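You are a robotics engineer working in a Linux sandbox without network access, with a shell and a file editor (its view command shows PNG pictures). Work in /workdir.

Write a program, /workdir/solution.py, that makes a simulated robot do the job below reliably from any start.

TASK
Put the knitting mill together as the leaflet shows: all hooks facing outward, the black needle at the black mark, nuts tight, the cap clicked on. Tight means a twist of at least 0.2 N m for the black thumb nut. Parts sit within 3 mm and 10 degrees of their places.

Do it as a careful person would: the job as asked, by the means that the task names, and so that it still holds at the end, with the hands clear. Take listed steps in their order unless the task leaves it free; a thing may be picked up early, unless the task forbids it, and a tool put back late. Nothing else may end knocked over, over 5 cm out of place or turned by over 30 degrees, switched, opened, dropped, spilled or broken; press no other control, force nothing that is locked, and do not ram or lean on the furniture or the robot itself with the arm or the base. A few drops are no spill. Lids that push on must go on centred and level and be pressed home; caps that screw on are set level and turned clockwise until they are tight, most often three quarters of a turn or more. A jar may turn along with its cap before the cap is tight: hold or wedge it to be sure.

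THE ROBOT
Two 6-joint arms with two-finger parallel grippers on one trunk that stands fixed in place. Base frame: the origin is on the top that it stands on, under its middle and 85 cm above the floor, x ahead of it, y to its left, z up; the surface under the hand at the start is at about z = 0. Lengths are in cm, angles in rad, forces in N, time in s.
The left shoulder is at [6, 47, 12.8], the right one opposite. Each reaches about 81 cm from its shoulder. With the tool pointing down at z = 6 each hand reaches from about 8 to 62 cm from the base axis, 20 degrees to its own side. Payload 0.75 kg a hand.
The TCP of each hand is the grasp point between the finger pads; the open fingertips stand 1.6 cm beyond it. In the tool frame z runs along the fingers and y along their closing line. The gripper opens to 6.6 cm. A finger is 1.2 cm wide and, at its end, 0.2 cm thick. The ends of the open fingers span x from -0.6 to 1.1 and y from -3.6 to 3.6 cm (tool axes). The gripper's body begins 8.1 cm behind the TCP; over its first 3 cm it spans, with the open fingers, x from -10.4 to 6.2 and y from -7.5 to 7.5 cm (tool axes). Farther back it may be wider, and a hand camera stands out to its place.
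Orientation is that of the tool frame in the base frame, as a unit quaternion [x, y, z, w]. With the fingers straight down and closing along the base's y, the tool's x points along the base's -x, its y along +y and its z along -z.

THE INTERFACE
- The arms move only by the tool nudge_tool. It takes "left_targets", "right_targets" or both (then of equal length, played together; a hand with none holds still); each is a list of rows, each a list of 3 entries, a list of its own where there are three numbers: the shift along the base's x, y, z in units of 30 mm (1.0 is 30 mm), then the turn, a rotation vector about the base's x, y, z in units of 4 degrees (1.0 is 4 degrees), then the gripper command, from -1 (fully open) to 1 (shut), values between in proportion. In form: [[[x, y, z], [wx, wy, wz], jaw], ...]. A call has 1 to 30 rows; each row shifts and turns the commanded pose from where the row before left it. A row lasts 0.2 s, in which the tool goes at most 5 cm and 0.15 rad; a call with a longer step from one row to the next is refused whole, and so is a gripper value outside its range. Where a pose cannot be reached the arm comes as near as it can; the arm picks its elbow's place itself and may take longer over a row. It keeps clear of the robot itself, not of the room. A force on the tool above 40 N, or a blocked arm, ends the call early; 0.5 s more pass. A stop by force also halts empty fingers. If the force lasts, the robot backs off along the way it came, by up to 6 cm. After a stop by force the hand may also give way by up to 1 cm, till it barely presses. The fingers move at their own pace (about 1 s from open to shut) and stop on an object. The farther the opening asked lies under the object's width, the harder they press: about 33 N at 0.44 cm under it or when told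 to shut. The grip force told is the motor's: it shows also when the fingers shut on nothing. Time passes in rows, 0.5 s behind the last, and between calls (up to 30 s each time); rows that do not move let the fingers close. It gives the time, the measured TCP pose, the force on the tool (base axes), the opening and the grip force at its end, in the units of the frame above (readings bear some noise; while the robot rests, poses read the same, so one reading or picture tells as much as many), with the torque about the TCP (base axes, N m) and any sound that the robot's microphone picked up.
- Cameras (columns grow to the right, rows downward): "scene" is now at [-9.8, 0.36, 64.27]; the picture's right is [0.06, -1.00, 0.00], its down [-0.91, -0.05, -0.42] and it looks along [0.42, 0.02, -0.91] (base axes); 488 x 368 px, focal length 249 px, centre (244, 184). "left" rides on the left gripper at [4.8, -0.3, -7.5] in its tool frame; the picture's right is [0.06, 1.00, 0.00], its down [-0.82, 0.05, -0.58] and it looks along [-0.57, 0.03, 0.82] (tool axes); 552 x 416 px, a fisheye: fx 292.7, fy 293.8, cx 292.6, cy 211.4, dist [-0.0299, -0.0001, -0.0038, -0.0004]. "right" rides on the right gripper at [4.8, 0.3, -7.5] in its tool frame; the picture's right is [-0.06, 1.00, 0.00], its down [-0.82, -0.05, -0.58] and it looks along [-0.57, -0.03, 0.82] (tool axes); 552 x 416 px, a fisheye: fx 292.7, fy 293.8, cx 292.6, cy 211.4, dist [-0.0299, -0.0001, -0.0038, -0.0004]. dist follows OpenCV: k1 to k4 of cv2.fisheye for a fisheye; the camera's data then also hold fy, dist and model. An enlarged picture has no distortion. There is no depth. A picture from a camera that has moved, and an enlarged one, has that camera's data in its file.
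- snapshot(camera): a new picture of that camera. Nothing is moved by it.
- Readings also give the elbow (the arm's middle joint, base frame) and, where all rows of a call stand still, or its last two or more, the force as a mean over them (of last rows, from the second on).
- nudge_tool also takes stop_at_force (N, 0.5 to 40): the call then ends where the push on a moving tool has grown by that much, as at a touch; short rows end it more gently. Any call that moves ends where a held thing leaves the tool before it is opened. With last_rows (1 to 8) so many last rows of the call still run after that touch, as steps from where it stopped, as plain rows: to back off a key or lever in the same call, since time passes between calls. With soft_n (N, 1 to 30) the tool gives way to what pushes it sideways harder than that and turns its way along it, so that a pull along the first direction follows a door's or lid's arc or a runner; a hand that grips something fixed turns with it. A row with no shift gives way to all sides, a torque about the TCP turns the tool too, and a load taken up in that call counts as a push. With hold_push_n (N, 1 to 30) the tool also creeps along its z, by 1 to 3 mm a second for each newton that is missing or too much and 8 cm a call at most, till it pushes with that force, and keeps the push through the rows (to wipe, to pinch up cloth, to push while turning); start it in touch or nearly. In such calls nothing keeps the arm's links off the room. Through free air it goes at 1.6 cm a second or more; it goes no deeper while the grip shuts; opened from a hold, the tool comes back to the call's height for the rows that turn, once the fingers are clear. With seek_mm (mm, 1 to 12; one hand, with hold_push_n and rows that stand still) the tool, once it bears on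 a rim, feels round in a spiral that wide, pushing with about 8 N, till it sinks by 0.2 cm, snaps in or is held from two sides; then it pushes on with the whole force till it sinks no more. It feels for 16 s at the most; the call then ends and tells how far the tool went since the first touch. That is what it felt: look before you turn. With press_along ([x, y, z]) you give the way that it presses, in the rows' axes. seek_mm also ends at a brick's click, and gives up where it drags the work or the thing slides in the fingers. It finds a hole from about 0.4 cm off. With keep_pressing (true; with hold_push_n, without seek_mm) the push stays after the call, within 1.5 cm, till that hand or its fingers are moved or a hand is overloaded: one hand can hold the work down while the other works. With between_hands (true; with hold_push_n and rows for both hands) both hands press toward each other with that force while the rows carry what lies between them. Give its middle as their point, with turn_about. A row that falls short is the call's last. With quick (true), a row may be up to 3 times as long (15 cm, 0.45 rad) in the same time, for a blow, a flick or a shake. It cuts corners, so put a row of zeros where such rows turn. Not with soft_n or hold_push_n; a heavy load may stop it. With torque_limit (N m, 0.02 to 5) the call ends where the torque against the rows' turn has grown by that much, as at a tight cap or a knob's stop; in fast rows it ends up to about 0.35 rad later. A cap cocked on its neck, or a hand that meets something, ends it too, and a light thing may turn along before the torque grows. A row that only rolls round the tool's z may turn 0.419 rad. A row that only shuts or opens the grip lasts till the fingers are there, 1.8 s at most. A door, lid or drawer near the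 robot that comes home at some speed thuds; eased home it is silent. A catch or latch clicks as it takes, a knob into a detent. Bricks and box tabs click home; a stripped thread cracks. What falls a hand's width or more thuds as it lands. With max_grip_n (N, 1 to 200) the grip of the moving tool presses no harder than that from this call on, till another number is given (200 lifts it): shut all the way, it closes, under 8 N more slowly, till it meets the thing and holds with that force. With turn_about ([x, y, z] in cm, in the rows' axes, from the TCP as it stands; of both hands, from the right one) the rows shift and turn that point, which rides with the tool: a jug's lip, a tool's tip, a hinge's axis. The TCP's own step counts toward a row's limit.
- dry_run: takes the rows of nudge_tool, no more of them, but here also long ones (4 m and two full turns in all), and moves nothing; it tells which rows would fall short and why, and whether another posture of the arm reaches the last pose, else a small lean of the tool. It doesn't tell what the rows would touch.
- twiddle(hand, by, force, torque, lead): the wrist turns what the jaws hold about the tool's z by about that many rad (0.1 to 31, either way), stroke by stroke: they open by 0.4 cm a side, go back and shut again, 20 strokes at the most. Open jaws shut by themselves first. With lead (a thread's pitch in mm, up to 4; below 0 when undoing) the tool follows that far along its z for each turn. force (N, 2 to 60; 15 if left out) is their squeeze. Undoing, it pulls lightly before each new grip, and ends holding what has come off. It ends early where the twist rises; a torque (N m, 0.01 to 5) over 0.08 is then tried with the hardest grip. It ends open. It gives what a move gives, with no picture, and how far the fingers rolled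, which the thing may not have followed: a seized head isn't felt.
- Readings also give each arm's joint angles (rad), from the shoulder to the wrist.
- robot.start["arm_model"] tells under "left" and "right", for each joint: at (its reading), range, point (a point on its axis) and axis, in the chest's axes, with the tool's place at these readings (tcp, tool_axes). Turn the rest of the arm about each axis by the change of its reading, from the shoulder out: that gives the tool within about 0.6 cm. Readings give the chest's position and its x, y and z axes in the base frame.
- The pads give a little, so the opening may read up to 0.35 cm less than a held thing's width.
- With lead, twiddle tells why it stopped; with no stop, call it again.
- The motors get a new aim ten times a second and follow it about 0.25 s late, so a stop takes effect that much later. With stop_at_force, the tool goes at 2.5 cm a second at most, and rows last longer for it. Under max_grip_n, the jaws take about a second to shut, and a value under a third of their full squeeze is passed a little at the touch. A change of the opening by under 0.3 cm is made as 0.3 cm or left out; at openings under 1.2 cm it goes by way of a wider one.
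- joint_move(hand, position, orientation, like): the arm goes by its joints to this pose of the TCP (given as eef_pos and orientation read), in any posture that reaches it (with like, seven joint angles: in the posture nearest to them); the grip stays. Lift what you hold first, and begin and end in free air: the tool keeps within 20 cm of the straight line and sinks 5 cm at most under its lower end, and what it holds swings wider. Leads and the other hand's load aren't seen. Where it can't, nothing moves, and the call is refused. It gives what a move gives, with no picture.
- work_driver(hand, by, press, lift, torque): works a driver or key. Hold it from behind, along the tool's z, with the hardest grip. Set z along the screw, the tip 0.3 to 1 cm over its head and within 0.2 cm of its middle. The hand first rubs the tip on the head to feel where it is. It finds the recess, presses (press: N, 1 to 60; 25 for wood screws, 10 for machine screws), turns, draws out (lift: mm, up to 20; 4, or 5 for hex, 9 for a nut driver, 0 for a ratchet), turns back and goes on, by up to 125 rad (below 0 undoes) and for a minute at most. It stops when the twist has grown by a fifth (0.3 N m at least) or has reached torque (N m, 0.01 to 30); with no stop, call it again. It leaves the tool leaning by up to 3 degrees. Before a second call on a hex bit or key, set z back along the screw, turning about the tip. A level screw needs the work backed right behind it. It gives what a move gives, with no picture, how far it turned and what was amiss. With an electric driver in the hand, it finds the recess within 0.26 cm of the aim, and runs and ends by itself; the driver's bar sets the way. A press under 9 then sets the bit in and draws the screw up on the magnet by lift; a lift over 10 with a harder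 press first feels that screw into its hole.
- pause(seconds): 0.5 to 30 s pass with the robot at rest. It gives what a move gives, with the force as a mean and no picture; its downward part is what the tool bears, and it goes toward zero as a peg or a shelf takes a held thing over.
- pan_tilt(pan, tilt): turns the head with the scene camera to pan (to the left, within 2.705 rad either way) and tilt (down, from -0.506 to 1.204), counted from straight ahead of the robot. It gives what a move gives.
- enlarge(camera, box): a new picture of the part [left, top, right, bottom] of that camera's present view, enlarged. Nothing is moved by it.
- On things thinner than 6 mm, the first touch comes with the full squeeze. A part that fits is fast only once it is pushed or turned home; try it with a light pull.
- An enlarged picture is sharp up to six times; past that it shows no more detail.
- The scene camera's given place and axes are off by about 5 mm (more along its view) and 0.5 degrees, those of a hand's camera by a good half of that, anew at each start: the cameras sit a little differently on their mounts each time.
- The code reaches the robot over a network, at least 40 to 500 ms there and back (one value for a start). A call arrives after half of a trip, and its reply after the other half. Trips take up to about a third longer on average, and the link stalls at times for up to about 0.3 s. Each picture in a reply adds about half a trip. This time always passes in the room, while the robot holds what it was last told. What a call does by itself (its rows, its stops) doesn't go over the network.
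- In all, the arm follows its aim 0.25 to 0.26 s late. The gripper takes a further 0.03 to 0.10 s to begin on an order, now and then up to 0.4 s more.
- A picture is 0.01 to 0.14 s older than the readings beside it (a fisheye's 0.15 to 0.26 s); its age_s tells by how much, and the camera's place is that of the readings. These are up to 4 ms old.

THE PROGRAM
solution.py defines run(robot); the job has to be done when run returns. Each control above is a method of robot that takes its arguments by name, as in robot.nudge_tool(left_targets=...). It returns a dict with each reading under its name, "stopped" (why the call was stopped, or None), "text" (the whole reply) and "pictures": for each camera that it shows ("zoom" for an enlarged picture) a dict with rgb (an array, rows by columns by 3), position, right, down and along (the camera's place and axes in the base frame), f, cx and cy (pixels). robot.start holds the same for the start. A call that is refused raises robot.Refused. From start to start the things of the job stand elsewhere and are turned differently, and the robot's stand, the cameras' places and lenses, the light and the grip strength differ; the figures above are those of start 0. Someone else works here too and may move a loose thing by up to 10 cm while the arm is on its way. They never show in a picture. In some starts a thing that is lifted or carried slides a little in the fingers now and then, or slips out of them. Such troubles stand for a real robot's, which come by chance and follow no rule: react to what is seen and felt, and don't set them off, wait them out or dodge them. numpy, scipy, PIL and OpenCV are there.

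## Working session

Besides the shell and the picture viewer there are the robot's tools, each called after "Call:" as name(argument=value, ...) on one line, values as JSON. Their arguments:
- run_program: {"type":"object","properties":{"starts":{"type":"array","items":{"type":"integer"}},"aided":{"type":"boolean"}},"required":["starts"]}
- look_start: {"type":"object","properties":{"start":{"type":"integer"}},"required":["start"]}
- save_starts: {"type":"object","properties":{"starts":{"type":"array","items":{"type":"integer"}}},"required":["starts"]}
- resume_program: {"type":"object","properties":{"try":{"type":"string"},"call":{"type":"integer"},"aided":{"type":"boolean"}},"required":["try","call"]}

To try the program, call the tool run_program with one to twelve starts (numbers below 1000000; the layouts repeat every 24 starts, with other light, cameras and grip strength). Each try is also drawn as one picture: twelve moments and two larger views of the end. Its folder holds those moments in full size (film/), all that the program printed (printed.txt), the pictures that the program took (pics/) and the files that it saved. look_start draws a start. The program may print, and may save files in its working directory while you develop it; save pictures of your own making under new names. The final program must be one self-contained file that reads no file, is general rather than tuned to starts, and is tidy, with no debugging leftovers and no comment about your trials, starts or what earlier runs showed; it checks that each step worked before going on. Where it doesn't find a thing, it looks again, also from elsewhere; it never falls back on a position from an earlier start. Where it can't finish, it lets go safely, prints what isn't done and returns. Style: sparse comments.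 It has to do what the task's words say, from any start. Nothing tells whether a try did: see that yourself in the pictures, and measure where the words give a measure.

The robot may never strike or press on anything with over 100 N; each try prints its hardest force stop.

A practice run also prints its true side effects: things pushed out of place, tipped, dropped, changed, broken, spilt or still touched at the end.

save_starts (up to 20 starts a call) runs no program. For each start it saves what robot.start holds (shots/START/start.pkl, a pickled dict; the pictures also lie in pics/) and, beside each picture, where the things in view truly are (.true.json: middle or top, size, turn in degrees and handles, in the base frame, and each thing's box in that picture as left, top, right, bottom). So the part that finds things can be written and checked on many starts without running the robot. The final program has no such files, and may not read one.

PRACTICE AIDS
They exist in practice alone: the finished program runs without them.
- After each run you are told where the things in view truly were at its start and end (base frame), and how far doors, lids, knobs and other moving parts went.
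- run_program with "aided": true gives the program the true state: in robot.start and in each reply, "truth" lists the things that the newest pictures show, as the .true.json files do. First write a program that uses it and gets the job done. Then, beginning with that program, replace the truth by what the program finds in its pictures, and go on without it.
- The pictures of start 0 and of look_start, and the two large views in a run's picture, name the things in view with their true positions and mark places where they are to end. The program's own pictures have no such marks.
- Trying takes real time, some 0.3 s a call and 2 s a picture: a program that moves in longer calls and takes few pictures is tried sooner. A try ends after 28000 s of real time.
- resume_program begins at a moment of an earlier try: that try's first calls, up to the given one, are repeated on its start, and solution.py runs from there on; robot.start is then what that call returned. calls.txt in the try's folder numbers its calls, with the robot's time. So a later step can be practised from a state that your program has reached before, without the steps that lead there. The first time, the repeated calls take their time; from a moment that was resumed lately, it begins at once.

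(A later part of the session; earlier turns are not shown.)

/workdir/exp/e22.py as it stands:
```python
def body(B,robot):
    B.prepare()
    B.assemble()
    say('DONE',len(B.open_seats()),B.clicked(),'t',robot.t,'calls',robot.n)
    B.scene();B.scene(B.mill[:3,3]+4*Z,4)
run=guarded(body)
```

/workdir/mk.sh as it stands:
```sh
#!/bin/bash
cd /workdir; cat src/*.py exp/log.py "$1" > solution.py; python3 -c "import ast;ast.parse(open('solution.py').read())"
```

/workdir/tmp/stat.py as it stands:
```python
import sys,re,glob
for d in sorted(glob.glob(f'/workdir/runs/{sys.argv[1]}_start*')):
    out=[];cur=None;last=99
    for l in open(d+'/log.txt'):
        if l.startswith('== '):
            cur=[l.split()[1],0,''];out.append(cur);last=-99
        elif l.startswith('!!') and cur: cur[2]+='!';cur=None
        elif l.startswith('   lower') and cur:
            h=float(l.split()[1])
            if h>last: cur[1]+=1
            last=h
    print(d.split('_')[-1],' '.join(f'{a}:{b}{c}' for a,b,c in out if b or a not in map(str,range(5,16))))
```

```bash
cd /workdir && cat src/g_plan.py src/h_work.py
```

```text
# ---------------------------------------------------------------- planning

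HOVER = 3.5
CRAMPED = 16  # cm ahead of the robot's post within which its body may be in a hand's way


class Plan:
    """Which arm takes a piece by which grasp, where it lies and where it goes."""

    def __init__(self, cost, arm, piece, grasp, start, seat, turn):
        self.cost, self.arm, self.piece, self.grasp = cost, arm, piece, grasp
        self.start, self.seat, self.turn = start, seat, turn

    def repeats(self, other):
        off = gap(self.start @ self.grasp.T, other.start @ other.grasp.T)
        return self.arm is other.arm and norm(off[:3]) < 1 and norm(off[3:]) < 10 * DEG


def room(tool, opening, points, load=()):
    """The least gap between the points and the hand with its load."""
    solids = [*fingers(round(opening, 1)), *PALM, *load]
    lowest = min(put(tool, s.corners)[:, 2].min() for s in solids)
    local = put(inv(tool), points[points[:, 2] > lowest])
    gaps = [2.0]
    for solid in solids:
        near = local[((local > solid.corners.min(0) - 1) & (local < solid.corners.max(0) + 1)).all(1)]
        gaps += [-solid.depth(near).max()] if len(near) else []
    return min(gaps)


def stance_cost(bench, arm, tool, opening, rise, points):
    """What speaks against the hand being at a pose and rising from it; infinite if it cannot."""
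    if tool[2, 2] > -0.3 or abs(tool[2, 1]) > 0.72:
        return np.inf
    tips = put(tool, np.concatenate([s.corners for s in fingers(round(opening, 1))]))
    palm = put(tool, np.concatenate([s.corners for s in PALM]))
    sunk = (bench.ground(tips) - tips[:, 2]).max()
    if sunk > 0.35 or (palm[:, 2] - bench.ground(palm)).min() < 1.2:
        return np.inf
    gap_left = room(tool, opening, points)
    q = arm.angles(tool) if gap_left > -0.15 else None
    high = None if q is None else arm.angles(raised(tool, rise))
    if high is None:
        return np.inf
    margin = min((np.minimum(a - arm.limits[:, 0], arm.limits[:, 1] - a)).min() for a in (q, high))
    return (12 * max(0, 0.55 - gap_left) ** 2 + 15 * max(0, 0.1 - gap_left) + 8 * max(0, sunk)
            + 3 * max(0, 0.15 - margin) + 0.15 * abs(q[5]) + 4 * max(0, tool[2, 2] + 0.62) + 8 * tool[2, 1] ** 2
            + 0.4 * abs(q[3]) + 0.04 * max(0, norm(tool[:2, 3] - arm.points[0, :2]) - 42))


def planner(bench, piece, seats):
    """A function that gives all ways to carry the piece from a pose to one of the seats, the best first."""
    part, points = piece.part, bench.obstacles(piece)
    own = np.concatenate([s.edges[:, 0] for s in part.shape])
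    grasps = [grasp for grasp in part.grasps if seats and not (grasp.play and seats[0].entry)
              and room(grasp.T, grasp.width + grasp.play + 0.3, own) >= -0.05]

    def around(T):
        return points[np.linalg.norm(points - put(T, part.middle), axis=1) < 24]

    near = {seat: around(bench.mill @ seat.T) for seat in seats}

    @functools.cache
    def best_places(grasp, arm):
        """The best place far from the robot's body and the best one near it."""
        places = {}
        for seat, turn in itertools.product(seats, part.turns):
            tool = raised(bench.mill @ seat.T @ turn @ grasp.T, seat.release)
            rise = seat.entry + seat.lookout + 0.5 - seat.release
            cost = seat.cost + stance_cost(bench, arm, tool, grasp.width + 0.7, rise, near[seat])
            places.setdefault(tool[0, 3] < CRAMPED, []).append((cost, seat, turn))
        return [min(group, key=lambda place: place[0]) for group in places.values()]

    def plans(start):
        found, beside = [], around(start)
        for grasp, arm in itertools.product(grasps, bench.arms):
            picks = sorted(((stance_cost(bench, arm, T @ grasp.T, grasp.opening, HOVER, beside), T)
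                            for T in start @ part.turns), key=lambda pick: pick[0])
            if picks[0][0] < np.inf:
                found += [Plan(grasp.cost + cost + more, arm, piece, grasp, T, seat, turn)
                          for more, seat, turn in best_places(grasp, arm) for cost, T in picks[:3]
                          if cost + more < np.inf]
        for plan in found:
            plan.cost += 0.6 * sum(map(plan.repeats, bench.tried))
        return sorted(found, key=lambda plan: plan.cost)

    return plans


def clearings(bench, piece, rest):
    """Poses, in the mill's frame, in which a piece can rest like that on an empty part of the board."""
    points = put(inv(bench.mill), bench.obstacles(piece))
    points = points[points[:, 2] > BOARD + 0.1, :2]
    rest = moved(rest, -put(rest, piece.part.middle) * [1, 1, 0])
    for xs, ys in ((range(-6, 6), range(18, 30)), (range(-6, 6), range(-29, -17)), (range(-14, -11), range(-4, 5))):
        free, x, y = max((np.linalg.norm(points - (x, y), axis=1).min(), x, y) for x in xs for y in ys)
        for yaw in range(0, piece.part.yaws(rest) or 1, 45) if free > piece.part.radius else ():
            yield pose([x, y, 0], rot(Z * yaw * DEG)) @ rest


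def straight(piece, seat):
    """The seat, if the piece may go there at once; a tipped counter is stood up first, to show its window."""
    return [] if piece.part is ORANGE and tilt(piece.T) > 45 * DEG else [seat]


def stands(bench, piece):
    """Where a part that lies on its side can be stood up for a new grip; one on its head is turned half way."""
    if piece.part in (CRANK, ORANGE) and tilt(piece.T) > 45 * DEG:
        rest = piece.part.rests[1 if tilt(piece.T) > 135 * DEG else 0]
        return [Seat(piece.part, T, 0.0, 0.1, holder=None) for T in clearings(bench, piece, rest)]
    if piece.part is GREEN and piece.holder is not MILL:
        socket = SEATS[-1]
        return [Seat(GREEN, socket.T @ key, socket.entry, 0.0, socket.landmark, socket.lookout, cost=2)
                for key in GREEN.keys[1:]]
    if piece.part not in (BLUE, BLACK) or piece.holder is RACK:
        return []
    holes = [T @ pose([0, y, 0]) for shape, T in bench.holders if shape is RACK for y in RACK_HOLES]
    empty = [T for T in holes if all(norm(other.T[:3, 3] - T[:3, 3]) > 1 for other in bench.pieces)]
    return [Seat(piece.part, inv(bench.mill) @ T @ key, 2.0, cost=2, holder=RACK)
            for T in empty for key in piece.part.keys]


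def free_spots(bench, piece, seat):
    """Places on the board where a piece can be laid so that further grips get it to its seat."""
    rest = max(piece.part.rests, key=lambda rest: rest[2, :3] @ piece.T[2, :3])
    if piece.part in (BLUE, BLACK, GREEN) and rest is piece.part.rests[0]:
        return []  # it would topple
    onward = planner(bench, piece, straight(piece, seat) + stands(bench, piece))
    return [Seat(piece.part, T, 0.0, 0.1, cost=3 + plan.cost, holder=None) for T in clearings(bench, piece, rest)
            for plan in onward(bench.mill @ T)[:1]]


# ---------------------------------------------------------------- the work

TWISTS = 0.29, 0.27, 0.25, 0.21  # N m beyond the wrist's own friction that count as tight, grip by grip
THREAD = 12 * np.pi  # rad from the thread's start down to the lug
SLACK = 0.25  # cm by which a part may read short of its seat
NUDGES = [(0, 0), (0, 0), *(0.13 * radial(a * DEG)[:2] for a in (0, 180, 90, 270))]


class Fitter(Bench):

    def __init__(self, robot):
        super().__init__(robot)
        self.plan, self.gripped, self.held = None, None, None

    def clear_base(self, seat):
        """A plan that takes the guide out of the way, if it lies on the base before its turn."""
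        for piece in self.pieces:
            if piece.part is GREEN and seat.part is not GREEN and piece.holder is None:
                if MILL[1].inset(put(inv(self.mill) @ piece.T, GREEN.corners)).max() > 0.5:
                    found = planner(self, piece, free_spots(self, piece, SEATS[-1]))(piece.T)
                    return next(filter(self.adopt, found), None)
        return None

    def adopt(self, plan):
        """Takes up a plan, unless the robot's own body is in its way."""
        arm = plan.arm
        arm.jaw = plan.grasp.opening
        for tool in (plan.start @ plan.grasp.T, self.mill @ plan.seat.T @ plan.turn @ plan.grasp.T):
            if tool[0, 3] < CRAMPED and arm.meets_robot(*self.route(arm, arm.true(), tool)):
                say("  meets robot", tool[:3, 3])  #D
                return False
        self.tried.append(plan)
        return True

    def choose(self, seat):
        """The plan for a seat: straight there if possible, else by way of a stand or a free spot."""
        def loose():
            free = sorted((p for p in self.pieces if p.part is seat.part and p.seat is None), key=lambda p: p.middle[1])
            return [p for p in self.pieces if p.seat is seat] or free

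        if not loose() and not self.search(seat.part):
            raise Trouble(f"no {seat.part.name} is to be seen")
        found = []
        for places, limit in ((lambda p: straight(p, seat), 2.5), (lambda p: stands(self, p), 6),
                              (lambda p: free_spots(self, p, seat), np.inf)):
            for piece in loose():
                found += planner(self, piece, places(piece))(piece.T)
                found.sort(key=lambda plan: plan.cost)
                while found and found[0].cost < limit:
                    plan = found.pop(0)
                    if self.adopt(plan):
                        return plan
        raise Trouble(f"no grip is found for the {seat.part.name}")

    def close_look(self, arm, part, T, also=()):
        return arm.look(np.concatenate([put(T, part.corners), *also]), 3.5)

    def standing(self, view, piece, starts, prior):
        """Fits a piece in its hole, turned if it clearly is; on the mill a needle's hook is too faint to tell."""
        part, others = piece.part, self.things(piece)
        fit = best_fit([view], part, starts, prior, others)
        keys = part.keys[1:] if part is GREEN or piece.holder is RACK else []
        rivals = [best_fit([view], part, [fit.T @ key], prior, others) for key in keys]
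        say("   margin", [round(float(fit.score - r.score), 2) for r in rivals])  #D
        return max([fit] + rivals, key=lambda rival: rival.score + 0.05 * (rival is fit))

    def inspect(self, arm, piece, T):
        """Where the hand's camera shows a piece that should lie at T."""
        part, others = piece.part, self.things(piece)
        view = self.close_look(arm, part, T)
        if piece.holder is RACK:
            fit = self.standing(view, piece, [T], spread([0.12, 0.12, 0.05], [0.7, 0.7, 2], pivot=6 * Z))
        elif piece.holder is MILL:
            fit = self.standing(view, piece, [T], spread([0.08, 0.08, 0.05], [2.5, 2.5, 2], pivot=Z))
        else:
            fit = self.fit_loose(view, part, [T], others, 0.5)
            if fit.score < 0.88 and part.radius > 3:
                middle = pose(put(T, part.middle))
                leaning = [moved(middle, np.r_[0, 0, 0, radial(a * DEG) * 20 * DEG]) @ inv(middle) @ T
                           for a in range(0, 360, 60)]
                rival = self.fit_loose(view, part, leaning, others, 0.5)
                say("  leaning %.2f against %.2f" % (rival.score, fit.score))  #D
                fit = rival if rival.score > fit.score + 0.05 else fit
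            fit = self.set_down(view, part, fit.T, others, 8 if part.radius > 3 else 25)
            for starts in candidates(view, part, others)[:1] if fit.score < 0.8 or part is ORANGE else ():
                rival = self.set_down(view, part, self.fit_loose(view, part, starts, others).T, others, 25)
                say("  rival %.2f against %.2f" % (rival.score, fit.score))  #D
                rival.T = min((rival.T @ turn for turn in part.turns), key=lambda S: norm(gap(T, S)))
                fit = rival if rival.score > max(fit.score + 0.05, 0.62) else fit
        say("  inspect %.2f %.2f %.2f" % (fit.score, fit.share, fit.cover), wrel(T, fit.T))  #D
        if fit.score < 0.4 and not (piece.holder and fit.cover > 0.25 and fit.share > 0.3):
            self.pieces.remove(piece)
            raise Trouble(f"the {part.name} is not where it was")
        return fit.T

    def take(self, plan):
        """Grips and lifts the piece; tells whether it lay as planned."""
        arm, piece, grasp = plan.arm, plan.piece, plan.grasp
        self.travel(arm, raised(plan.start @ grasp.T, HOVER))
        piece.T = self.inspect(arm, piece, plan.start)
        off, tool = gap(plan.start, piece.T), piece.T @ grasp.T
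        if (norm(off[:2]) > 0.8 or norm(off[3:5]) > 8 * DEG or abs(off[5]) > 20 * DEG
                or not arm.reaches(tool, raised(tool, HOVER))):
            return False
        plan.start = piece.T
        arm.sink(raised(tool, 0.6), 0.9, 0.12, tries=3)
        arm.go(tool, speed=0.5, free=False, still=2)
        say("  at grasp", wrel(tool, arm.true()))  #D
        if arm.true()[2, 3] > tool[2, 3] + 0.35:
            raise Trouble(f"the fingers did not get round the {piece.part.name}")
        width = arm.grip(0, 200)
        say("  width", width, wrel(tool, arm.true()))  #D
        if not grasp.width - 0.4 < width < grasp.width + grasp.play + 0.3:
            raise Trouble(f"the {piece.part.name} was missed")
        centre = pose(grasp.centre)
        nominal = inv(grasp.T) @ centre
        off = gap(nominal, inv(arm.true()) @ piece.T @ centre)
        self.gripped = moved(nominal, off * [1, 0, 1, 0, 1, 0]) @ inv(centre)  # the pads square up the rest
        piece.holder, piece.seat, self.plan, self.held = arm, None, plan, self.gripped
        arm.go(raised(tool, 2.6), speed=0.6, free=False)
        self.still_held()
        return True

    def still_held(self):
        if self.plan.arm.width < self.plan.grasp.width - 0.45:
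            raise Trouble(f"the {self.plan.piece.part.name} slipped from the fingers")

    def see_held(self, plan, view):
        """Measures the piece's pose in the hand: as it was gripped, unless it has clearly slid."""
        piece, tool = plan.piece, plan.arm.true()
        T, others = tool @ self.gripped, self.things(piece)
        lever, swivel = T[:3, :3] @ plan.grasp.centre, 5 if piece.part in (YELLOW, THUMB_NUT) else 1.2
        pivot = pose(T[:3, 3] + lever, tool[:3, :3])
        slides = [pivot @ pose([x, 0, z], rot(Y * a * DEG)) @ inv(pivot) @ T
                  for x, z, a in ((0, 0, 0), (0, 0.4, 0), (0.3, 0, 0), (-0.3, 0, 0), (0, 0, 7), (0, 0, -7))]
        fit = best_fit([view], piece.part, [T], spread([0.1, 0.06, 0.1], [0.5, 2, swivel], tool, lever), others)
        usual = spread([0.3, 0.06, 0.4], [0.5, 7, swivel], tool, lever)
        slid = best_fit([view], piece.part, slides, usual, others, T)
        odds = gap(T, slid.T) @ usual @ gap(T, slid.T)
        say("  in hand %.2f %.2f" % (fit.score, fit.share), rel(T, fit.T), "slid %.2f" % slid.score, rel(T, slid.T), "width", plan.arm.width, "odds %.1f" % odds)  #D
        if slid.score > fit.score + np.clip(0.03 * odds, 0.09, 0.25):  # a far slide needs more proof
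            fit, self.gripped = slid, inv(tool) @ slid.T
< truncated lines 275-279 >
...lan.piece, plan.seat
        self.still_held()
        views = [arm.look()]
        keep(views[0], "wide", arm, mill=self.mill, T0=arm.true() @ self.held)  #D
        if piece.part not in (YELLOW, TEAL):
            mouth = put(self.mill @ seat.T, disc(1.6, seat.entry, seat.entry, 8))
            views.append(self.close_look(arm, piece.part, arm.true() @ self.held, [mouth]))
        piece.T = arm.true() @ self.held
        mill = self.see_mill(arm, *views)
        self.see_held(plan, views[-1])
        if seat.holder is not MILL:
            return self.mill @ seat.T @ plan.turn
        if mill is None or norm(gap(self.mill @ seat.T, mill @ seat.T)[:3]) > 0.7:
            raise Trouble("the mill is not where it was")
        if seat.landmark is not None:
            shape, T = seat.landmark
            shift, clarity = align(views[-1], shape, mill @ T, [(piece.part.shape, piece.T)])
            say("   landmark %.2f" % clarity, shift * 10)  #D
            keep(views[-1], "landmark", arm, T0=piece.T, mill=mill, seat=piece.part.name, L=mill @ T)  #D
            mill = moved(mill, shift * (clarity > 1.15))
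        return mill @ seat.T @ plan.turn

    def lower(self, arm, end, start, stop):
        """Takes the held piece down by stages between two heights over the end; gives the height that it got to."""
        above = np.inf
        firm = self.plan.piece.part is not YELLOW  # a fingertip would wedge between that ring and the drum
        for height in [*np.arange(start, stop + 0.3, -1.1), *(stop - 0.3 * np.arange(4))]:
            ran = arm.go(raised(end, height) @ inv(self.held), speed=0.5, free=False, still=2)
            before, above = above, (arm.true() @ self.held)[2, 3] - end[2, 3]
            say("   lower %.2f" % height, wrel(end, arm.true() @ self.held), arm.reply[arm.side + "_wrist_force"], sounds(arm))  #D
            stuck = not ran or (above - height > 0.45 and before - above < 0.15)
            if stuck or (above < stop + SLACK and (height < stop or not firm)):
                break
        self.still_held()
        return above

    def wiggle(self, arm, end, above, stop):
        """Works a piece on that has caught part way; drawn up, it would jam and lift the mill."""
        back = heading(gap(arm.true() @ self.held, end))
        for turn, way in itertools.product((0, 0.6, -0.6), (0, 90, -90, 180)):
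            aside = moved(end, np.r_[0.1 * radial(back + way * DEG), 0, 0, turn * DEG])
            say("  wiggle", turn, way)  #D
            arm.go(raised(aside, above + 0.15) @ inv(self.held), speed=0.5, free=False, still=2)
            above = self.lower(arm, aside, above - 0.35, stop)
            if above < stop + SLACK:
                return True
        return False

    def insert(self, plan):
        """Brings the held piece into its seat; gives its pose there and whether it was felt to get down."""
        arm, seat, part = plan.arm, plan.seat, plan.piece.part
        end = self.mill @ seat.T @ plan.turn
        over = raised(end, seat.entry + seat.lookout) @ inv(self.held)
        self.travel(arm, over, put(self.held, part.corners), plan.piece)
        for nudge in NUDGES:
            end = moved(self.aim(plan), nudge)
            if part is THUMB_NUT and (tilt(plan.piece.T) > 5 * DEG or norm(self.held[:2, 3]) > 0.3):
                raise Trouble("the nut sits askew in the fingers")
            points = put(self.held, [-7 * X, 7 * X] if part is TEAL else [0 * X])
            arm.sink(raised(end, seat.entry + 0.3) @ inv(self.held), 0.5, 0.06, points)
            above = self.lower(arm, end, seat.entry - 0.25, seat.release)
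            if above < seat.release + SLACK or seat.holder is None:
                return end, True
            if above < seat.entry - 0.4:
                return end, self.wiggle(arm, end, above, seat.release)
            keep(arm.look(put(end, disc(1, seat.entry, seat.entry, 8)), 3), "stuck", arm, T0=arm.true() @ self.held, mill=end @ inv(seat.T @ plan.turn))  #D
            arm.go(raised(end, seat.entry + seat.lookout + 0.4) @ inv(self.held), speed=0.8, free=False, still=3)
        raise Trouble(f"the {part.name} does not go in")

    def let_go(self, arm):
        tool = arm.true()
        arm.ease()
        arm.grip(min(OPEN, arm.width + 0.85))
        back = tool @ pose(-HOVER * Z)
        if arm.reaches(back):
            arm.go(back, speed=1.0, free=False, still=2)

    def clicked(self):
        return self.sounds[-1:] == ["snap"]

    def click_on(self, arm, piece):
        """Presses on the cap with the shut fingers, harder by steps, until it is heard to snap on."""
        points = self.obstacles(piece)
        turn = min(RED.turns, key=lambda turn: stance_cost(self, arm, piece.T @ turn @ PRESS, 0, HOVER, points))
        for _ in range(3):
            if self.clicked():
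                return
            arm.jaw = 2.5
            self.travel(arm, raised(piece.T @ turn @ PRESS, 2.0), but=piece)
            self.see_mill(arm, arm.look())
            seen = self.check(arm, piece)
            tool = moved(piece.T @ turn @ PRESS, gap(piece.T, seen)[:2])
            arm.grip(0)
            arm.sink(raised(tool, 0.5), 0.5, 0.08)
            for force in range(0, 80, 4):
                if not arm.go(tool, speed=0.3, free=False, still=3, push=force):
                    break
                say("   press", force, wrel(tool, arm.true()), arm.reply[arm.side + "_wrist_force"])  #D
                if self.clicked() or arm.reply[arm.side + "_wrist_force"][2] > 33 or gap(tool, arm.true())[2] < -0.4:
                    break
            arm.ease()
            arm.go(raised(tool, 2.0), speed=1.0, free=False, still=2)

    def carry(self, plan):
        """Takes the held piece to the plan's seat; a nut is started on its thread and stays in the fingers."""
        arm, piece, seat = plan.arm, plan.piece, plan.seat
        if piece.part is RED:
            self.sounds.clear()
        piece.T, down = self.insert(plan)
        self.plan = None
        piece.holder, piece.seat = seat.holder, seat if seat in SEATS else None
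        if piece.part is THUMB_NUT:
            arm.roll(1.5, 0.2)
            arm.ease()
            piece.turned = 1.5
        else:
            self.let_go(arm)
        return down

    def check(self, arm, piece, slack=0.7):
        """Makes sure that a piece is down on its seat and faces the right way; gives its pose as seen."""
        view = self.close_look(arm, piece.part, piece.T)
        starts = [raised(piece.T, z) for z in np.arange(0, piece.seat.entry + 0.3, 0.8)]
        fit = self.standing(view, piece, starts, spread([0.08, 0.08, 0.3], [1.5, 1.5, 3]))
        say("  check %.2f %.2f %.2f" % (fit.score, fit.share, fit.cover), wrel(piece.T, fit.T))  #D
        off = gap(piece.T, fit.T)
        proud = off[2] > slack and piece.part is not YELLOW  # the clamp ring takes that one down
        if fit.cover < 0.3 or proud or abs(off[5]) > 45 * DEG:
            piece.T, piece.sits = fit.T, False
            raise Trouble(f"the {piece.part.name} is not on its seat")
        return fit.T

    def centre_on(self, arm, piece, pad, clearance):
        """Brings the open fingers round a nut on its stud, pad cm along them and clearance above the lug."""
        T = raised(self.mill @ piece.seat.T, 0.6 * max(0, 1 - piece.turned / THREAD))
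        tool = arm.true()
        under = moved(T, gap(T, tool)[:2])
        places = [T, under, *(moved(under, 0.35 * radial(a * DEG)) for a in range(0, 360, 60))]
        starts = [place @ spin(a * DEG) for a in (-10, 0, 10) for place in places]
        fit = best_fit([self.close_look(arm, THUMB_NUT, T)], THUMB_NUT, starts, spread([0.3, 0.3, 0.1], [0.5, 0.5, 15]),
                       self.things(piece))
        say("  centre %.2f %.2f %.2f" % (fit.score, fit.share, fit.cover), wrel(T, fit.T), wrel(tool, fit.T)[:2])  #D
        if fit.share < 0.2:
            raise Trouble("the nut is not on its stud")
        place = [*fit.T[:2, 3], piece.seat.T[2, 3] + 1.5 + clearance]
        goal = hand_pose(place, heading(-tool[:3, 0]) / DEG) @ pose(-pad * X)
        if norm(gap(tool, goal)[:2]) > 0.08 or abs(gap(tool, goal)[2]) > 0.15:
            arm.go(raised(goal, 0.6), speed=1.0)
            arm.sink(goal, 0.3, 0.07, tries=3)
            arm.ease()
        return goal

    def run_down(self, arm, piece):
        """Turns a nut stroke by stroke until the twist rises or the fingers slide round it."""
        tool = None
        for stroke in range(12):
            arm.grip(4.1)
            look = stroke % 3 == 0 or norm(gap(tool, arm.true())[:3]) > 0.25
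            arm.roll(-2.8 - arm.q[5] * arm.spin, still=3 * look)
            if look:
                tool = self.centre_on(arm, piece, 0.0, 0.6)
            width = arm.grip(0, 20)
            if width < 2.3:
                raise Trouble("the nut was missed")
            before, fast = arm.q[5], np.clip(THREAD - 2 - piece.turned, 0, 5.6)
            ran = all(arm.roll(angle, step, torque_limit=limit)
                      for angle, step, limit in ((fast, 0.4, 0.2), (min(5.6 - fast, 3.2), 0.1, 0.12)) if angle > 0.05)
            piece.turned += abs(arm.q[5] - before)
            self.st(arm, "roll %.1f" % piece.turned, tool)  #D
            slid = arm.width < width - 0.04 or norm(gap(tool, arm.true())[:2]) > 0.3
            if not ran or (slid and piece.turned > THREAD - 1):
                return
            arm.drag.append(arm.reply[arm.side + "_torque"][2])
        raise Trouble("the nut does not come to rest on the lug")

    def cinch(self, arm, piece):
        """Turns a nut on in small steps with the hardest grip; gives the greatest twist that it took."""
        arm.grip(4.1)
        arm.roll(-1.5 - arm.q[5] * arm.spin, still=3)
        self.centre_on(arm, piece, 0.35, 0.35)
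        tool = arm.true()  #D
        width, torques, twist = arm.grip(0, 200), [], 0.0
        while len(torques) < 30 and twist < TWISTS[0] and arm.width > max(width - 0.06, 2.3):
            arm.roll(0.03, still=3)
            self.st(arm, "fine", tool)  #D
            torques.append(arm.reply[arm.side + "_torque"][2])
            if len(torques) >= 3:
                twist = max(twist, np.mean(torques[-3:]) - np.mean(arm.drag))
            if len(torques) > 9 and twist < 0.07:
                break
        piece.turned += 0.03 * len(torques)
        arm.roll(-0.03)
        say("  twist %.2f drag %.2f" % (twist, np.mean(arm.drag)))  #D
        return twist

    def tighten(self, arm, piece):
        if arm in self.parked:
            arm.jaw = 4.1
            self.travel(arm, hand_pose(put(self.mill @ piece.seat.T, 4 * Z), -70 * arm.sign), but=piece)
        twist = 0.0
        for enough in TWISTS:
            if twist < 0.07:
                self.run_down(arm, piece)
            twist = max(twist, self.cinch(arm, piece))
            if twist >= enough:
                arm.grip(3.0)
                self.let_go(arm)
                return
        raise Trouble("the nut does not get tight")

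    def st(self, arm, tag, tool):  #D
        say("    ", tag, "q6 %.3f lag %.3f" % (arm.q[5], arm.aim[5] - arm.q[5]), wrel(tool, arm.true())[:3], arm.reply[arm.side + "_wrist_force"], arm.reply[arm.side + "_torque"][2], arm.width, sounds(arm))  #D

    def work_on(self, seat):
        """One go at a seat."""
        piece = next((p for p in self.pieces if p.seat is seat and p.sits), None)
        arm = min(self.arms, key=lambda arm: norm(put(self.mill, seat.T[:3, 3]) - arm.points[0]))
        if piece is None:
            plan = self.clear_base(seat) or self.choose(seat)
            arm, piece = plan.arm, plan.piece
            say("==", SEATS.index(seat), piece.part.name, arm.side, "cost %.2f" % plan.cost, "t", self.robot.t, "call", self.robot.n, "staged" * (plan.seat is not seat), "yaw/lean", [(round(heading(-T[:3, 0]) / DEG), round(180 - tilt(T) / DEG)) for T in (plan.start @ plan.grasp.T, self.mill @ plan.seat.T @ plan.turn @ plan.grasp.T)])  #D
            if not self.take(plan):
                return
            down = self.carry(plan)
            if plan.seat is not seat:
                return
            piece.sits = True
            if seat.part is not THUMB_NUT:
                self.check(arm, piece, 0.7 if down else SLACK)
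        if seat.part is RED:
            self.click_on(arm, piece)
        if seat.part is THUMB_NUT:
            self.tighten(arm, piece)
            self.track_mill()
        piece.home, self.tried = True, []

    def put_back(self):
        """Sets down what a hand still holds where it was taken, and opens the hands."""
        plan = self.plan
        if plan is not None and plan.arm.width > plan.grasp.width - 0.45:
            arm, tool = plan.arm, plan.start @ inv(self.held)
            self.travel(arm, raised(tool, HOVER), put(self.held, plan.piece.part.corners), plan.piece)
            arm.sink(raised(tool, 2.3), 0.5, 0.06, put(self.held, [0 * X]))
            self.lower(arm, plan.start, 1.7, 0)
        self.plan = None
        for arm in self.arms:
            if arm not in self.parked:
                self.let_go(arm)

    def open_seats(self):
        done = [piece.seat for piece in self.pieces if piece.home]
        return [seat for seat in SEATS if seat not in done]

    def take_stock(self):
        self.put_back()
        self.track_mill()
        self.review()
        self.survey()

    def prepare(self):
        self.find_mill()
        self.survey()
        for arm in self.arms:
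            self.calibrate(arm)

    def assemble(self):
        goes, sure = dict.fromkeys(SEATS, 0), True
        while self.open_seats():
            seat = self.open_seats()[0]
            checkpoint(self, SEATS.index(seat))  #D
            goes[seat] += 1 if sure else 0.5
            if goes[seat] > 13:
                raise Trouble(f"the {seat.part.name} could not be fitted")
            try:
                if sure:
                    self.work_on(seat)
                if not sure or not self.open_seats():
                    self.take_stock()
                sure = True
            except (Trouble, self.robot.Refused):
                say("!!", __import__("sys").exc_info()[1], "t", self.robot.t, "call", self.robot.n, [sounds(a) for a in self.arms])  #D
                self.tried += self.tried[-1:] * 2 * sure
                sure = False


def run(robot):
    fitter = Fitter(robot)
    try:
        fitter.prepare()
        fitter.assemble()
    except (Trouble, robot.Refused) as trouble:
        print(f"Stopped: {trouble}.")
        with contextlib.suppress(Trouble, robot.Refused):
            fitter.put_back()
            fitter.park(*fitter.arms)
    left = [seat.part.name for seat in fitter.open_seats()]
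    if left:
        print("Not fitted:", ", ".join(left))
    elif not fitter.clicked():
        print("All parts are on, but the cap was not heard to click.")
    else:
        print("The mill is put together.")
```

```bash
cd /workdir && cat exp/log.py tmp/sum.sh; ls runs | tail -20
```

```text
import pickle, time
np.set_printoptions(precision=2, suppress=True, linewidth=200)
SAVED=[];LAGLOG=[];LOG=[]
def say(*a):
    LOG.append(' '.join(str(x) for x in a))
def keep(v,tag,a=None,**k):
    if a is not None: k.update(side=a.side,width=a.width)
    d=dict(v.__dict__);d['rgb']=(v.rgb*255).round().astype(np.uint8);d['hands']=[];d.pop('fingers',0);d['tag']=tag;d.update(k);SAVED.append(d);say('   [%d %s]'%(len(SAVED)-1,tag));return v
def dump(extra=None):
    pickle.dump((SAVED,extra),open('views.pkl','wb'));pickle.dump(LAGLOG,open('lag.pkl','wb'));open('log.txt','w').write('\n'.join(LOG)+'\n')
MM=np.r_[[10]*3,[57.3]*3]
def rel(A,Bt):
    D=inv(A)@Bt;return (np.r_[D[:3,3],rotvec(D[:3,:3])]*MM).round(1)
def wrel(A,Bt): return (gap(A,Bt)*MM).round(1)
def sounds(a): return [l[:90] for l in a.reply['text'].split('\n')[0:] if not l.startswith(('left_','right_','chest','head pan','left joints','right joints','t:','stops so far')) and l.strip() and l not in QUIET]
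QUIET=set();MOUTH=False
def brief(r): return ' / '.join(l for l in r['text'].split('\n') if not any(l.startswith(k) for k in ('left_','right_','chest','head pan','left joints','right joints')))
TRUTH={}
class Spy:
    def __init__(s,r): s.r=r;s.n=0;s.t=0
    def __getattr__(s,k):
        f=getattr(s.r,k)
        if k in('start','Refused'): return f
        def g(**a):
            r=f(**a);s.n+=1;s.t=r.get('t',s.t)
            if r.get('truth'):
                TRUTH['now']=r['truth']
            return r
        return g
def truth(name,near=None):
    L=TRUTH.get('now',[]);L=L.get('things',[]) if isinstance(L,dict) else L
    L=[t for t in L if name in t['name']]
    if near is not None: L=sorted(L,key=lambda t:norm(np.array(t['centre'][:2])-near[:2]))[:1]
    return [{k:v for k,v in t.items() if k not in('box',)} for t in L]
def guarded(body,ck=None):
    def run(robot):
        robot=Spy(robot);B=restore(ck,robot) if ck else Fitter(robot)
        try: body(B,robot)
        except Exception:
            import traceback;say(traceback.format_exc());print(traceback.format_exc()[-600:])
        finally: dump(dict(mill=B.mill))
    return run

def table():
    G=globals();T={}
    for k,v in list(G.items()):
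        if isinstance(v,Part):
            T['part '+k]=v
            for i,g in enumerate(v.grasps): T.setdefault('grasp %s %d'%(k,i),g)
    for k in ('MILL','RACK','BLOCK'): T[k]=G[k]
    for i,s in enumerate(SEATS): T['seat %d'%i]=s
    return T
def checkpoint(B,k):
    ids={id(v):n for n,v in table().items()};ids[id(B.robot)]='robot'
    class P(pickle.Pickler):
        def persistent_id(s,o): return ids.get(id(o)) or ('class '+o.__name__ if isinstance(o,type) and globals().get(o.__name__) is o else None)
    wide,B.wide=B.wide,None;d=dict(wide.__dict__);d['rgb']=(wide.rgb*255).astype(np.uint8)
    for a in B.arms: a.whole.rgb=None;a.reply={k:v for k,v in a.reply.items() if k!='pictures'}
    P(open('ck%d.pkl'%B.robot.n,'wb')).dump((B.__dict__,d));B.wide=wide
    say('# ck seat',k,'call',B.robot.n)
def restore(path,robot):
    T=table();T['robot']=robot
    class U(pickle.Unpickler):
        def persistent_load(s,n): return globals()[n[6:]] if n.startswith('class ') else T[n]
    st,d=U(open(path,'rb')).load();B=Fitter.__new__(Fitter);B.__dict__.update({'tried':[],**st})
    B.wide=View.__new__(View);B.wide.__dict__.update(d);B.wide.rgb=d['rgb'].astype(np.float32)/255
    robot.n=int(path.split('ck')[-1][:-4]);return B
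#!/bin/bash
cd /workdir; python3 tmp/stat.py $1 | sed -E 's/ [0-9]+:1( |$)/ /g; s/ [0-9]+:1( |$)/ /g; s/ [0-9]+:1( |$)/ /g'
for d in runs/$1_start*; do echo "--- $d $(grep twist $d/log.txt | awk '{printf $2" "}') $(grep HEARD $d/log.txt | awk '{printf $2" "}') $(grep DONE $d/log.txt)"; grep -E '^!!|Error' $d/log.txt | cut -c1-150 | head -${2:-8}; done
060_start118
060_start119
060_start120
060_start121
060_start122
060_start123
060_start93
060_start95
061_start124
061_start125
061_start126
061_start127
061_start128
061_start129
061_start130
061_start131
061_start132
061_start133
061_start134
061_start135
```

```bash
cd /workdir && ./mk.sh exp/e22.py && wc -l solution.py
```

```text
2064 solution.py
```

Call:
run_program(starts=[130,154])

```text
start 130: the program ran to its end; ended at 1367 s after 838 calls; force stops 0; side effects: none; picture: runs/062_start130/film.png
truly, at the start (base frame, cm): yellow gear ring middle [29.9, 29.2, 1.6], turned 166.0 degrees; teal clamp ring middle [24.8, -24.0, 1.4], turned -50.0 degrees; black hook needle middle [11.0, 21.4, 4.5], turned 180.0 degrees; blue hook needle middle [11.0, 17.8, 4.5], turned 180.0 degrees; blue hook needle middle [11.0, 14.2, 4.5], turned 180.0 degrees; blue hook needle middle [11.0, -14.2, 4.5], turned 180.0 degrees; blue hook needle middle [11.0, -17.8, 4.5], turned 180.0 degrees; blue hook needle middle [11.0, -21.4, 4.5], turned 180.0 degrees; blue hook needle middle [11.0, -25.0, 4.5], turned 180.0 degrees; blue hook needle middle [11.0, -28.6, 4.5], turned 180.0 degrees; blue hook needle middle [11.0, -32.2, 4.5], turned 180.0 degrees; blue hook needle middle [11.0, 32.2, 4.5], turned 180.0 degrees; blue hook needle middle [11.0, 28.6, 4.5], turned 180.0 degrees; blue hook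 needle middle [11.0, 25.0, 4.5], turned 180.0 degrees; white crank wheel middle [10.9, -2.8, 4.2], turned -90.0 degrees; green yarn guide middle [35.3, -7.6, 1.2], turned -14.0 degrees
truly, at the end (base frame, cm): yellow gear ring middle [22.4, 1.6, 3.0], turned 76.0 degrees; teal clamp ring middle [22.4, 1.6, 4.4], turned 110.0 degrees; black hook needle middle [17.3, 2.5, 8.1], turned 170.0 degrees; blue hook needle middle [25.6, 5.4, 8.1], turned 50.0 degrees; blue hook needle middle [27.1, 3.3, 8.1], turned 20.0 degrees; blue hook needle middle [27.2, 0.6, 8.1], turned -10.0 degrees; blue hook needle middle [26.2, -1.7, 8.1], turned -41.0 degrees; blue hook needle middle [24.1, -3.2, 8.1], turned -70.0 degrees; blue hook needle middle [21.4, -3.4, 8.1], turned -101.0 degrees; blue hook needle middle [19.1, -2.3, 8.1], turned -130.0 degrees; blue hook needle middle [17.6, -0.2, 8.1], turned -160.0 degrees; blue hook needle middle [18.5, 4.9, 8.1], turned 140.0 degrees; blue hook needle middle [20.6, 6.3, 8.1], turned 110.0 degrees; blue hook needle middle [23.3, 6.5, 8.1], turned 80.0 degrees; white crank wheel middle [15.2, -4.4, 5.6], turned -102.0 degrees; green yarn guide middle [29.2, 4.8, 6.5], turned 25.0 degrees

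start 154: the program ran to its end; ended at 1373 s after 746 calls; force stops 0; side effects: none; picture: runs/062_start154/film.png
truly, at the start (base frame, cm): yellow gear ring middle [29.9, 29.2, 1.6], turned 166.0 degrees; teal clamp ring middle [24.8, -24.0, 1.4], turned -50.0 degrees; black hook needle middle [11.0, 21.4, 4.5], turned 180.0 degrees; blue hook needle middle [11.0, 17.8, 4.5], turned 180.0 degrees; blue hook needle middle [11.0, 14.2, 4.5], turned 180.0 degrees; blue hook needle middle [11.0, -14.2, 4.5], turned 180.0 degrees; blue hook needle middle [11.0, -21.4, 4.5], turned 180.0 degrees; blue hook needle middle [11.0, -25.0, 4.5], turned 180.0 degrees; blue hook needle middle [11.0, -28.6, 4.5], turned 180.0 degrees; blue hook needle middle [11.0, -32.2, 4.5], turned 180.0 degrees; blue hook needle middle [11.0, 32.2, 4.5], turned 180.0 degrees; blue hook needle middle [11.0, 28.6, 4.5], turned 180.0 degrees; blue hook needle middle [11.0, 25.0, 4.5], turned 180.0 degrees; white crank wheel middle [10.9, -2.8, 4.2], turned -90.0 degrees; green yarn guide middle [35.3, -7.6, 1.2], turned -14.0 degrees; orange row counter middle [2.1, 19.2, 1.1], turned 119.0 degrees
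truly, at the end (base frame, cm): yellow gear ring middle [23.7, 0.4, 3.0], turned 84.0 degrees; teal clamp ring middle [23.8, 0.4, 4.4], turned -62.0 degrees; black hook needle middle [18.7, 0.6, 8.1], turned 177.0 degrees; blue hook needle middle [26.4, 4.7, 8.1], turned 58.0 degrees; blue hook needle middle [28.2, 2.8, 8.1], turned 28.0 degrees; blue hook needle middle [28.8, 0.3, 8.1], turned -2.0 degrees; blue hook needle middle [28.0, -2.2, 8.1], turned -32.0 degrees; blue hook needle middle [26.2, -4.0, 8.1], turned -62.0 degrees; blue hook needle middle [23.7, -4.6, 8.1], turned -91.0 degrees; blue hook needle middle [21.2, -3.8, 8.1], turned -122.0 degrees; blue hook needle middle [19.3, -2.0, 8.1], turned -152.0 degrees; blue hook needle middle [19.5, 3.1, 8.1], turned 148.0 degrees; blue hook needle middle [21.4, 4.9, 8.1], turned 118.0 degrees; blue hook needle middle [23.9, 5.5, 8.1], turned 88.0 degrees; white crank wheel middle [17.6, -6.5, 5.6], turned -92.0 degrees; green yarn guide middle [30.2, 4.7, 6.6], turned 33.0 degrees
```

```bash
cd /workdir && tmp/sum.sh 062 14; grep -nE '^==|meets robot|track' runs/062_start130/log.txt | cut -c1-170 | tail -40
```

```text
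start130 1:0! 8:2 16:0 
start154 7:1 15:1 
--- runs/062_start130 0.30 0.30  snap  DONE 0 True t 1363.2 calls 836
!! the mill is not where it was t 164.1 call 76 [[], []]
--- runs/062_start154 0.31 0.29 0.33  snap  DONE 0 True t 1367.0 calls 744
329:== 6 blue needle right cost 0.78 t 652.1 call 375  yaw/lean [(0, 0), (50, 0)]
352:== 7 blue needle right cost 0.61 t 685.8 call 400  yaw/lean [(0, 0), (80, 0)]
375:== 8 blue needle right cost 0.66 t 720.5 call 425  yaw/lean [(0, 0), (110, 0)]
407:== 9 blue needle right cost 0.80 t 769.1 call 460  yaw/lean [(0, 0), (140, 0)]
427:== 10 blue needle right cost 1.00 t 806.7 call 483  yaw/lean [(0, 0), (170, 0)]
448:== 11 blue needle left cost 0.84 t 848.0 call 508  yaw/lean [(0, 0), (-160, 0)]
468:== 12 blue needle left cost 0.75 t 893.5 call 533  yaw/lean [(0, 0), (-130, 0)]
488:== 13 blue needle left cost 0.55 t 933.6 call 557  yaw/lean [(0, 0), (-100, 0)]
511:== 14 blue needle left cost 0.38 t 973.7 call 583  yaw/lean [(0, 0), (-70, 0)]
535:== 15 blue needle left cost 0.55 t 1011.2 call 609  yaw/lean [(0, 0), (-40, 0)]
558:  meets robot [11.35 -2.82  5.74]
559:  meets robot [15.19 -4.65  7.27]
560:== 16 white crank wheel left cost 1.22 t 1045.6 call 638  yaw/lean [(-144, 6), (-160, 0)]
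567:  meets robot [11.   -2.73  5.82]
568:  meets robot [10.5  -3.06  5.82]
569:== 16 white crank wheel left cost 1.34 t 1053.5 call 644  yaw/lean [(34, 0), (20, 0)]
595:  meets robot [11.15 -9.74  2.69]
596:  meets robot [11.22 -9.82  2.69]
597:  meets robot [11.15 -9.74  2.69]
598:  meets robot [11.22 -9.82  2.69]
599:== 17 red cap left cost 1.26 t 1099.2 call 678  yaw/lean [(-130, 0), (-110, 0)]
637:== 18 orange row counter left cost 0.43 t 1158.6 call 719  yaw/lean [(-61, 0), (-100, 0)]
661:  meets robot [4.97 2.77 2.58]
662:  meets robot [5.4  2.14 2.58]
663:  meets robot [4.81 2.99 2.52]
664:  meets robot [4.97 2.77 2.58]
665:  meets robot [5.4  2.14 2.58]
666:  meets robot [5.22 2.39 2.72]
667:  meets robot [5.14 2.51 2.72]
668:  meets robot [4.81 2.99 2.52]
669:  meets robot [5.22 2.39 2.72]
670:  meets robot [4.65 3.22 2.38]
671:  meets robot [5.03 2.68 2.76]
672:  meets robot [5.14 2.51 2.72]
673:  meets robot [4.65 3.22 2.38]
674:  meets robot [5.03 2.68 2.76]
675:== 19 green yarn guide right cost 8.43 t 1193.4 call 756 staged yaw/lean [(166, 28), (35, 0)]
693:== 19 green yarn guide left cost 4.23 t 1269.7 call 780 staged yaw/lean [(-55, 40), (25, 50)]
716:== 19 green yarn guide left cost 1.74 t 1318.7 call 805  yaw/lean [(-66, 15), (25, 15)]
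739:  track 0.72 [ 0.1 -0.3 -0.  -0.   0.   0. ]
```

View /workdir/runs/062_start130/film.png

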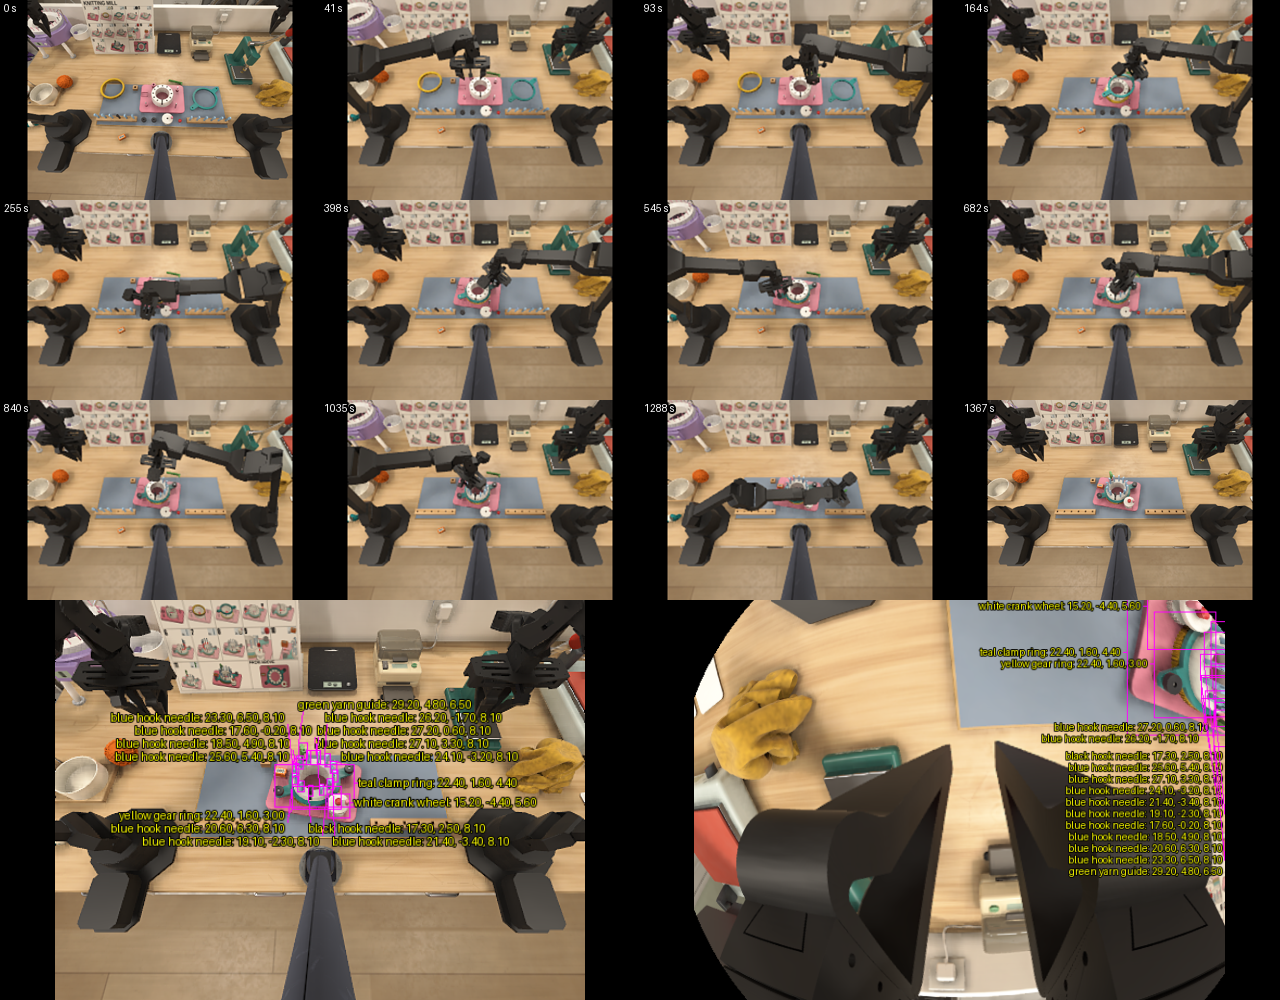

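```bash
cd /workdir && grep -n '' runs/062_start130/log.txt | sed -n 55,135p | cut -c1-190; sed -n 60,82p runs/062_start130/calls.txt | cut -c1-170
```

```text
55:   [23 calib]
56:   mill 0.62 n 213 [ 0.1  0.6  4.1  0.3 -0.   0.1]
57:   [24 calib]
58:   mill 0.56 n 227 [-0.3  0.7  1.2  0.   0.1  0.2]
59:   [25 calib]
60:  gain [0.98 1.   1.01] [0.91 1.   1.06]
61:# ck seat 0 call 49
62:== 0 yellow gear ring left cost 0.32 t 111.3 call 49  yaw/lean [(-50, 0), (-130, 0)]
63:  leaning 0.81 against 0.81
64:  inspect 0.81 0.49 0.96 [ 2.4  0.6 -1.3 -0.3  0.2 -0. ]
65:    sink 0.9 [[0.7, 1.2, 10.8]] [-0.1  0.3  0.2]
66:    sink 0.0 [[0.5, 1.0, 0.2]] [-0.1  0.3  0.2]
67:  at grasp [-0.4 -0.1  0.5 -0.   0.1  0. ]
68:  width 0.89 [-0.5  0.3 -0.4  0.2  0.2  0.1]
69:   [26 wide]
70:   mill 0.62 n 291 [ 0.4 -0.2 -0.1 -0.  -0.   0. ]
71:  in hand 0.67 0.43 [ 1.   2.1  0.3 -0.2 -0.2 -2.1] slid 0.68 [ 1.   2.2  0.4 -0.2 -0.2 -3.4] width 0.89 odds 3.7
72:    sink 0.5 [[-0.2, 0.3, 5.9]] [ 0.  -0.1 -0. ]
73:    sink 0.0 [[-0.5, -0.6, 1.5]] [-0.2  0.1 -0.2]
74:    sink 0.0 [[-0.1, -0.1, -1.2]] [ 0.3 -0.2 -0.2]
75:   lower 4.30 [ 0.5  0.7 43.   0.1  0.1  0.1] [0.8, -0.5, 4.1] []
76:   margin []
77:  check 0.65 0.27 0.86 [0.  0.4 2.  1.4 3.2 1.1]
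78:# ck seat 1 call 66
79:== 1 teal clamp ring right cost 0.57 t 137.9 call 66  yaw/lean [(130, 0), (120, 0)]
80:   spun 0.81 against 0.82 [ 0.  0.  0. -0.  0.  0.]
81:   spun 0.80 against 0.82 [-0.  0. -0. -0.  0. -0.]
82:  leaning 0.82 against 0.82
83:   spun 0.81 against 0.81 [-0.  0. -0. -0. -0. -0.]
84:  inspect 0.80 0.52 0.92 [-3.5 -1.  -0.5 -0.5  0.4  0.3]
85:    sink 0.9 [[-1.7, 0.9, 8.1]] [ 0.1 -0.1  0. ]
86:    sink 0.0 [[-0.7, -0.4, -0.9]] [ 0.  -0.1  0. ]
87:  at grasp [-0.5 -1.  -0.4  0.1 -0.  -0.1]
88:  width 2.59 [-0.9 -1.2 -1.2  0.   0.1 -0. ]
89:   [27 wide]
90:   mill 0.06 n 22 [-1.1  7.8 -4.4 -0.2  1.9 -0.2]
91:  in hand 0.53 0.23 [-1.5 -1.5 -3.2  0.1 -1.4  1.2] slid 0.72 [-1.2 -1.7 -5.4  0.2 -2.7  1.4] width 2.59 odds 2.1
92:!! the mill is not where it was t 164.1 call 76 [[], []]
93:# ck seat 1 call 76
94:    sink 0.5 [[-1.1, 1.8, 4.9]] [0.3 0.1 0.2]
95:    sink 0.0 [[-0.2, 0.9, 0.1]] [0.2 0.1 0.2]
96:    sink 0.0 [[-0.3, -0.4, -1.3]] [-0.2  0.1 -0.3]
97:   lower 1.70 [ 0.3  0.5 16.  -0.1  0.3 -0.2] [0.0, 0.8, 5.3] []
98:   lower 0.60 [-0.1 -0.2  6.  -0.2  0.3 -0. ] [1.1, 1.2, 5.1] []
99:   lower 0.00 [-0.1  0.1 -0.6 -0.2  0.2  0.1] [1.9, -0.3, 6.4] []
100:   lower -0.30 [-0.   0.  -1.9 -0.2  0.1  0.2] [0.1, 0.7, 19.3] []
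101:   [28 scene]
102:   [29 scene]
103:  track 0.07 [-2.2  4.  -0.   0.   0.   2.7]
104:   [30 scene]
105:  track 0.65 [-12.6  15.7   0.    0.   -0.   -7.6]
106:   [31 scene]
107:  review yellow gear ring 0.74 0.61 [ 0.8  0.6  0.4  0.4  0.1 -0.2]
108:   [32 scene]
109:  rack 0.54 [11.68 22.99] uuauuu
110:   [33 scene]
111:  rack 0.46 [ 11.6  -23.39] uuuuuu
112:   [34 scene]
113:  spot teal clamp ring 0.96 [ 25.32 -24.39   1.12]
114:   [35 scene]
115:  spot white crank wheel 0.88 [11.32 -3.01  3.9 ]
116:   [36 scene]
117:  spot red cap 0.94 [11.46 -9.62  1.51]
118:   [37 scene]
119:  spot orange row counter 0.95 [ 2.47 18.96  1.11]
120:   [38 scene]
121:  spot green yarn guide 0.92 [35.4  -7.83  0.77]
122:   [39 scene]
123:  spot black thumb nut 0.89 [11.39  8.96  1.78]
124:  spot black thumb nut 0.70 [11.37  3.79  1.83]
125:teal clamp ring [ 295.7 -251.4    8.5   -0.2   -0.2  137.8]
126:white crank wheel [132.5 -58.8   7.2   4.3  -4.6 -76.4]
127:red cap [ 139.3 -124.2    8.9   -0.2   -0.2    7.7]
128:orange row counter [ 12.3 146.8  -0.1  -0.2   0.4 126.3]
129:green yarn guide [ 389.9  -33.4    9.8   21.5 -110.5  107.5]
130:black thumb nut [114.5  60.    9.1  -0.1   0.   37.6]
131:black thumb nut [121.4   8.6   9.1   0.1   0.    9.1]
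132:# ck seat 1 call 101
133:== 1 teal clamp ring right cost 0.60 t 189.5 call 101  yaw/lean [(-50, 0), (112, 0)]
134:   spun 0.81 against 0.80 [ 0.  0.  0. -0. -0.  0.]
135:   spun 0.81 against 0.80 [ 0.  -0.   0.   0.1 -0.   0. ]
60 131.7 s nudge_tool
61 132.9 s nudge_tool
62 134.2 s nudge_tool
63 135.2 s nudge_tool
64 136.2 s nudge_tool
65 137.9 s nudge_tool
66 138.0 s enlarge
67 145.0 s nudge_tool
68 152.0 s nudge_tool
69 152.1 s enlarge
70 154.6 s nudge_tool
71 155.7 s nudge_tool
72 157.1 s nudge_tool
73 158.3 s nudge_tool
74 160.1 s nudge_tool
75 164.1 s nudge_tool
76 164.1 s snapshot
77 169.2 s nudge_tool
78 170.5 s nudge_tool
79 171.7 s nudge_tool
80 172.9 s nudge_tool
81 174.1 s nudge_tool
82 175.4 s nudge_tool
```

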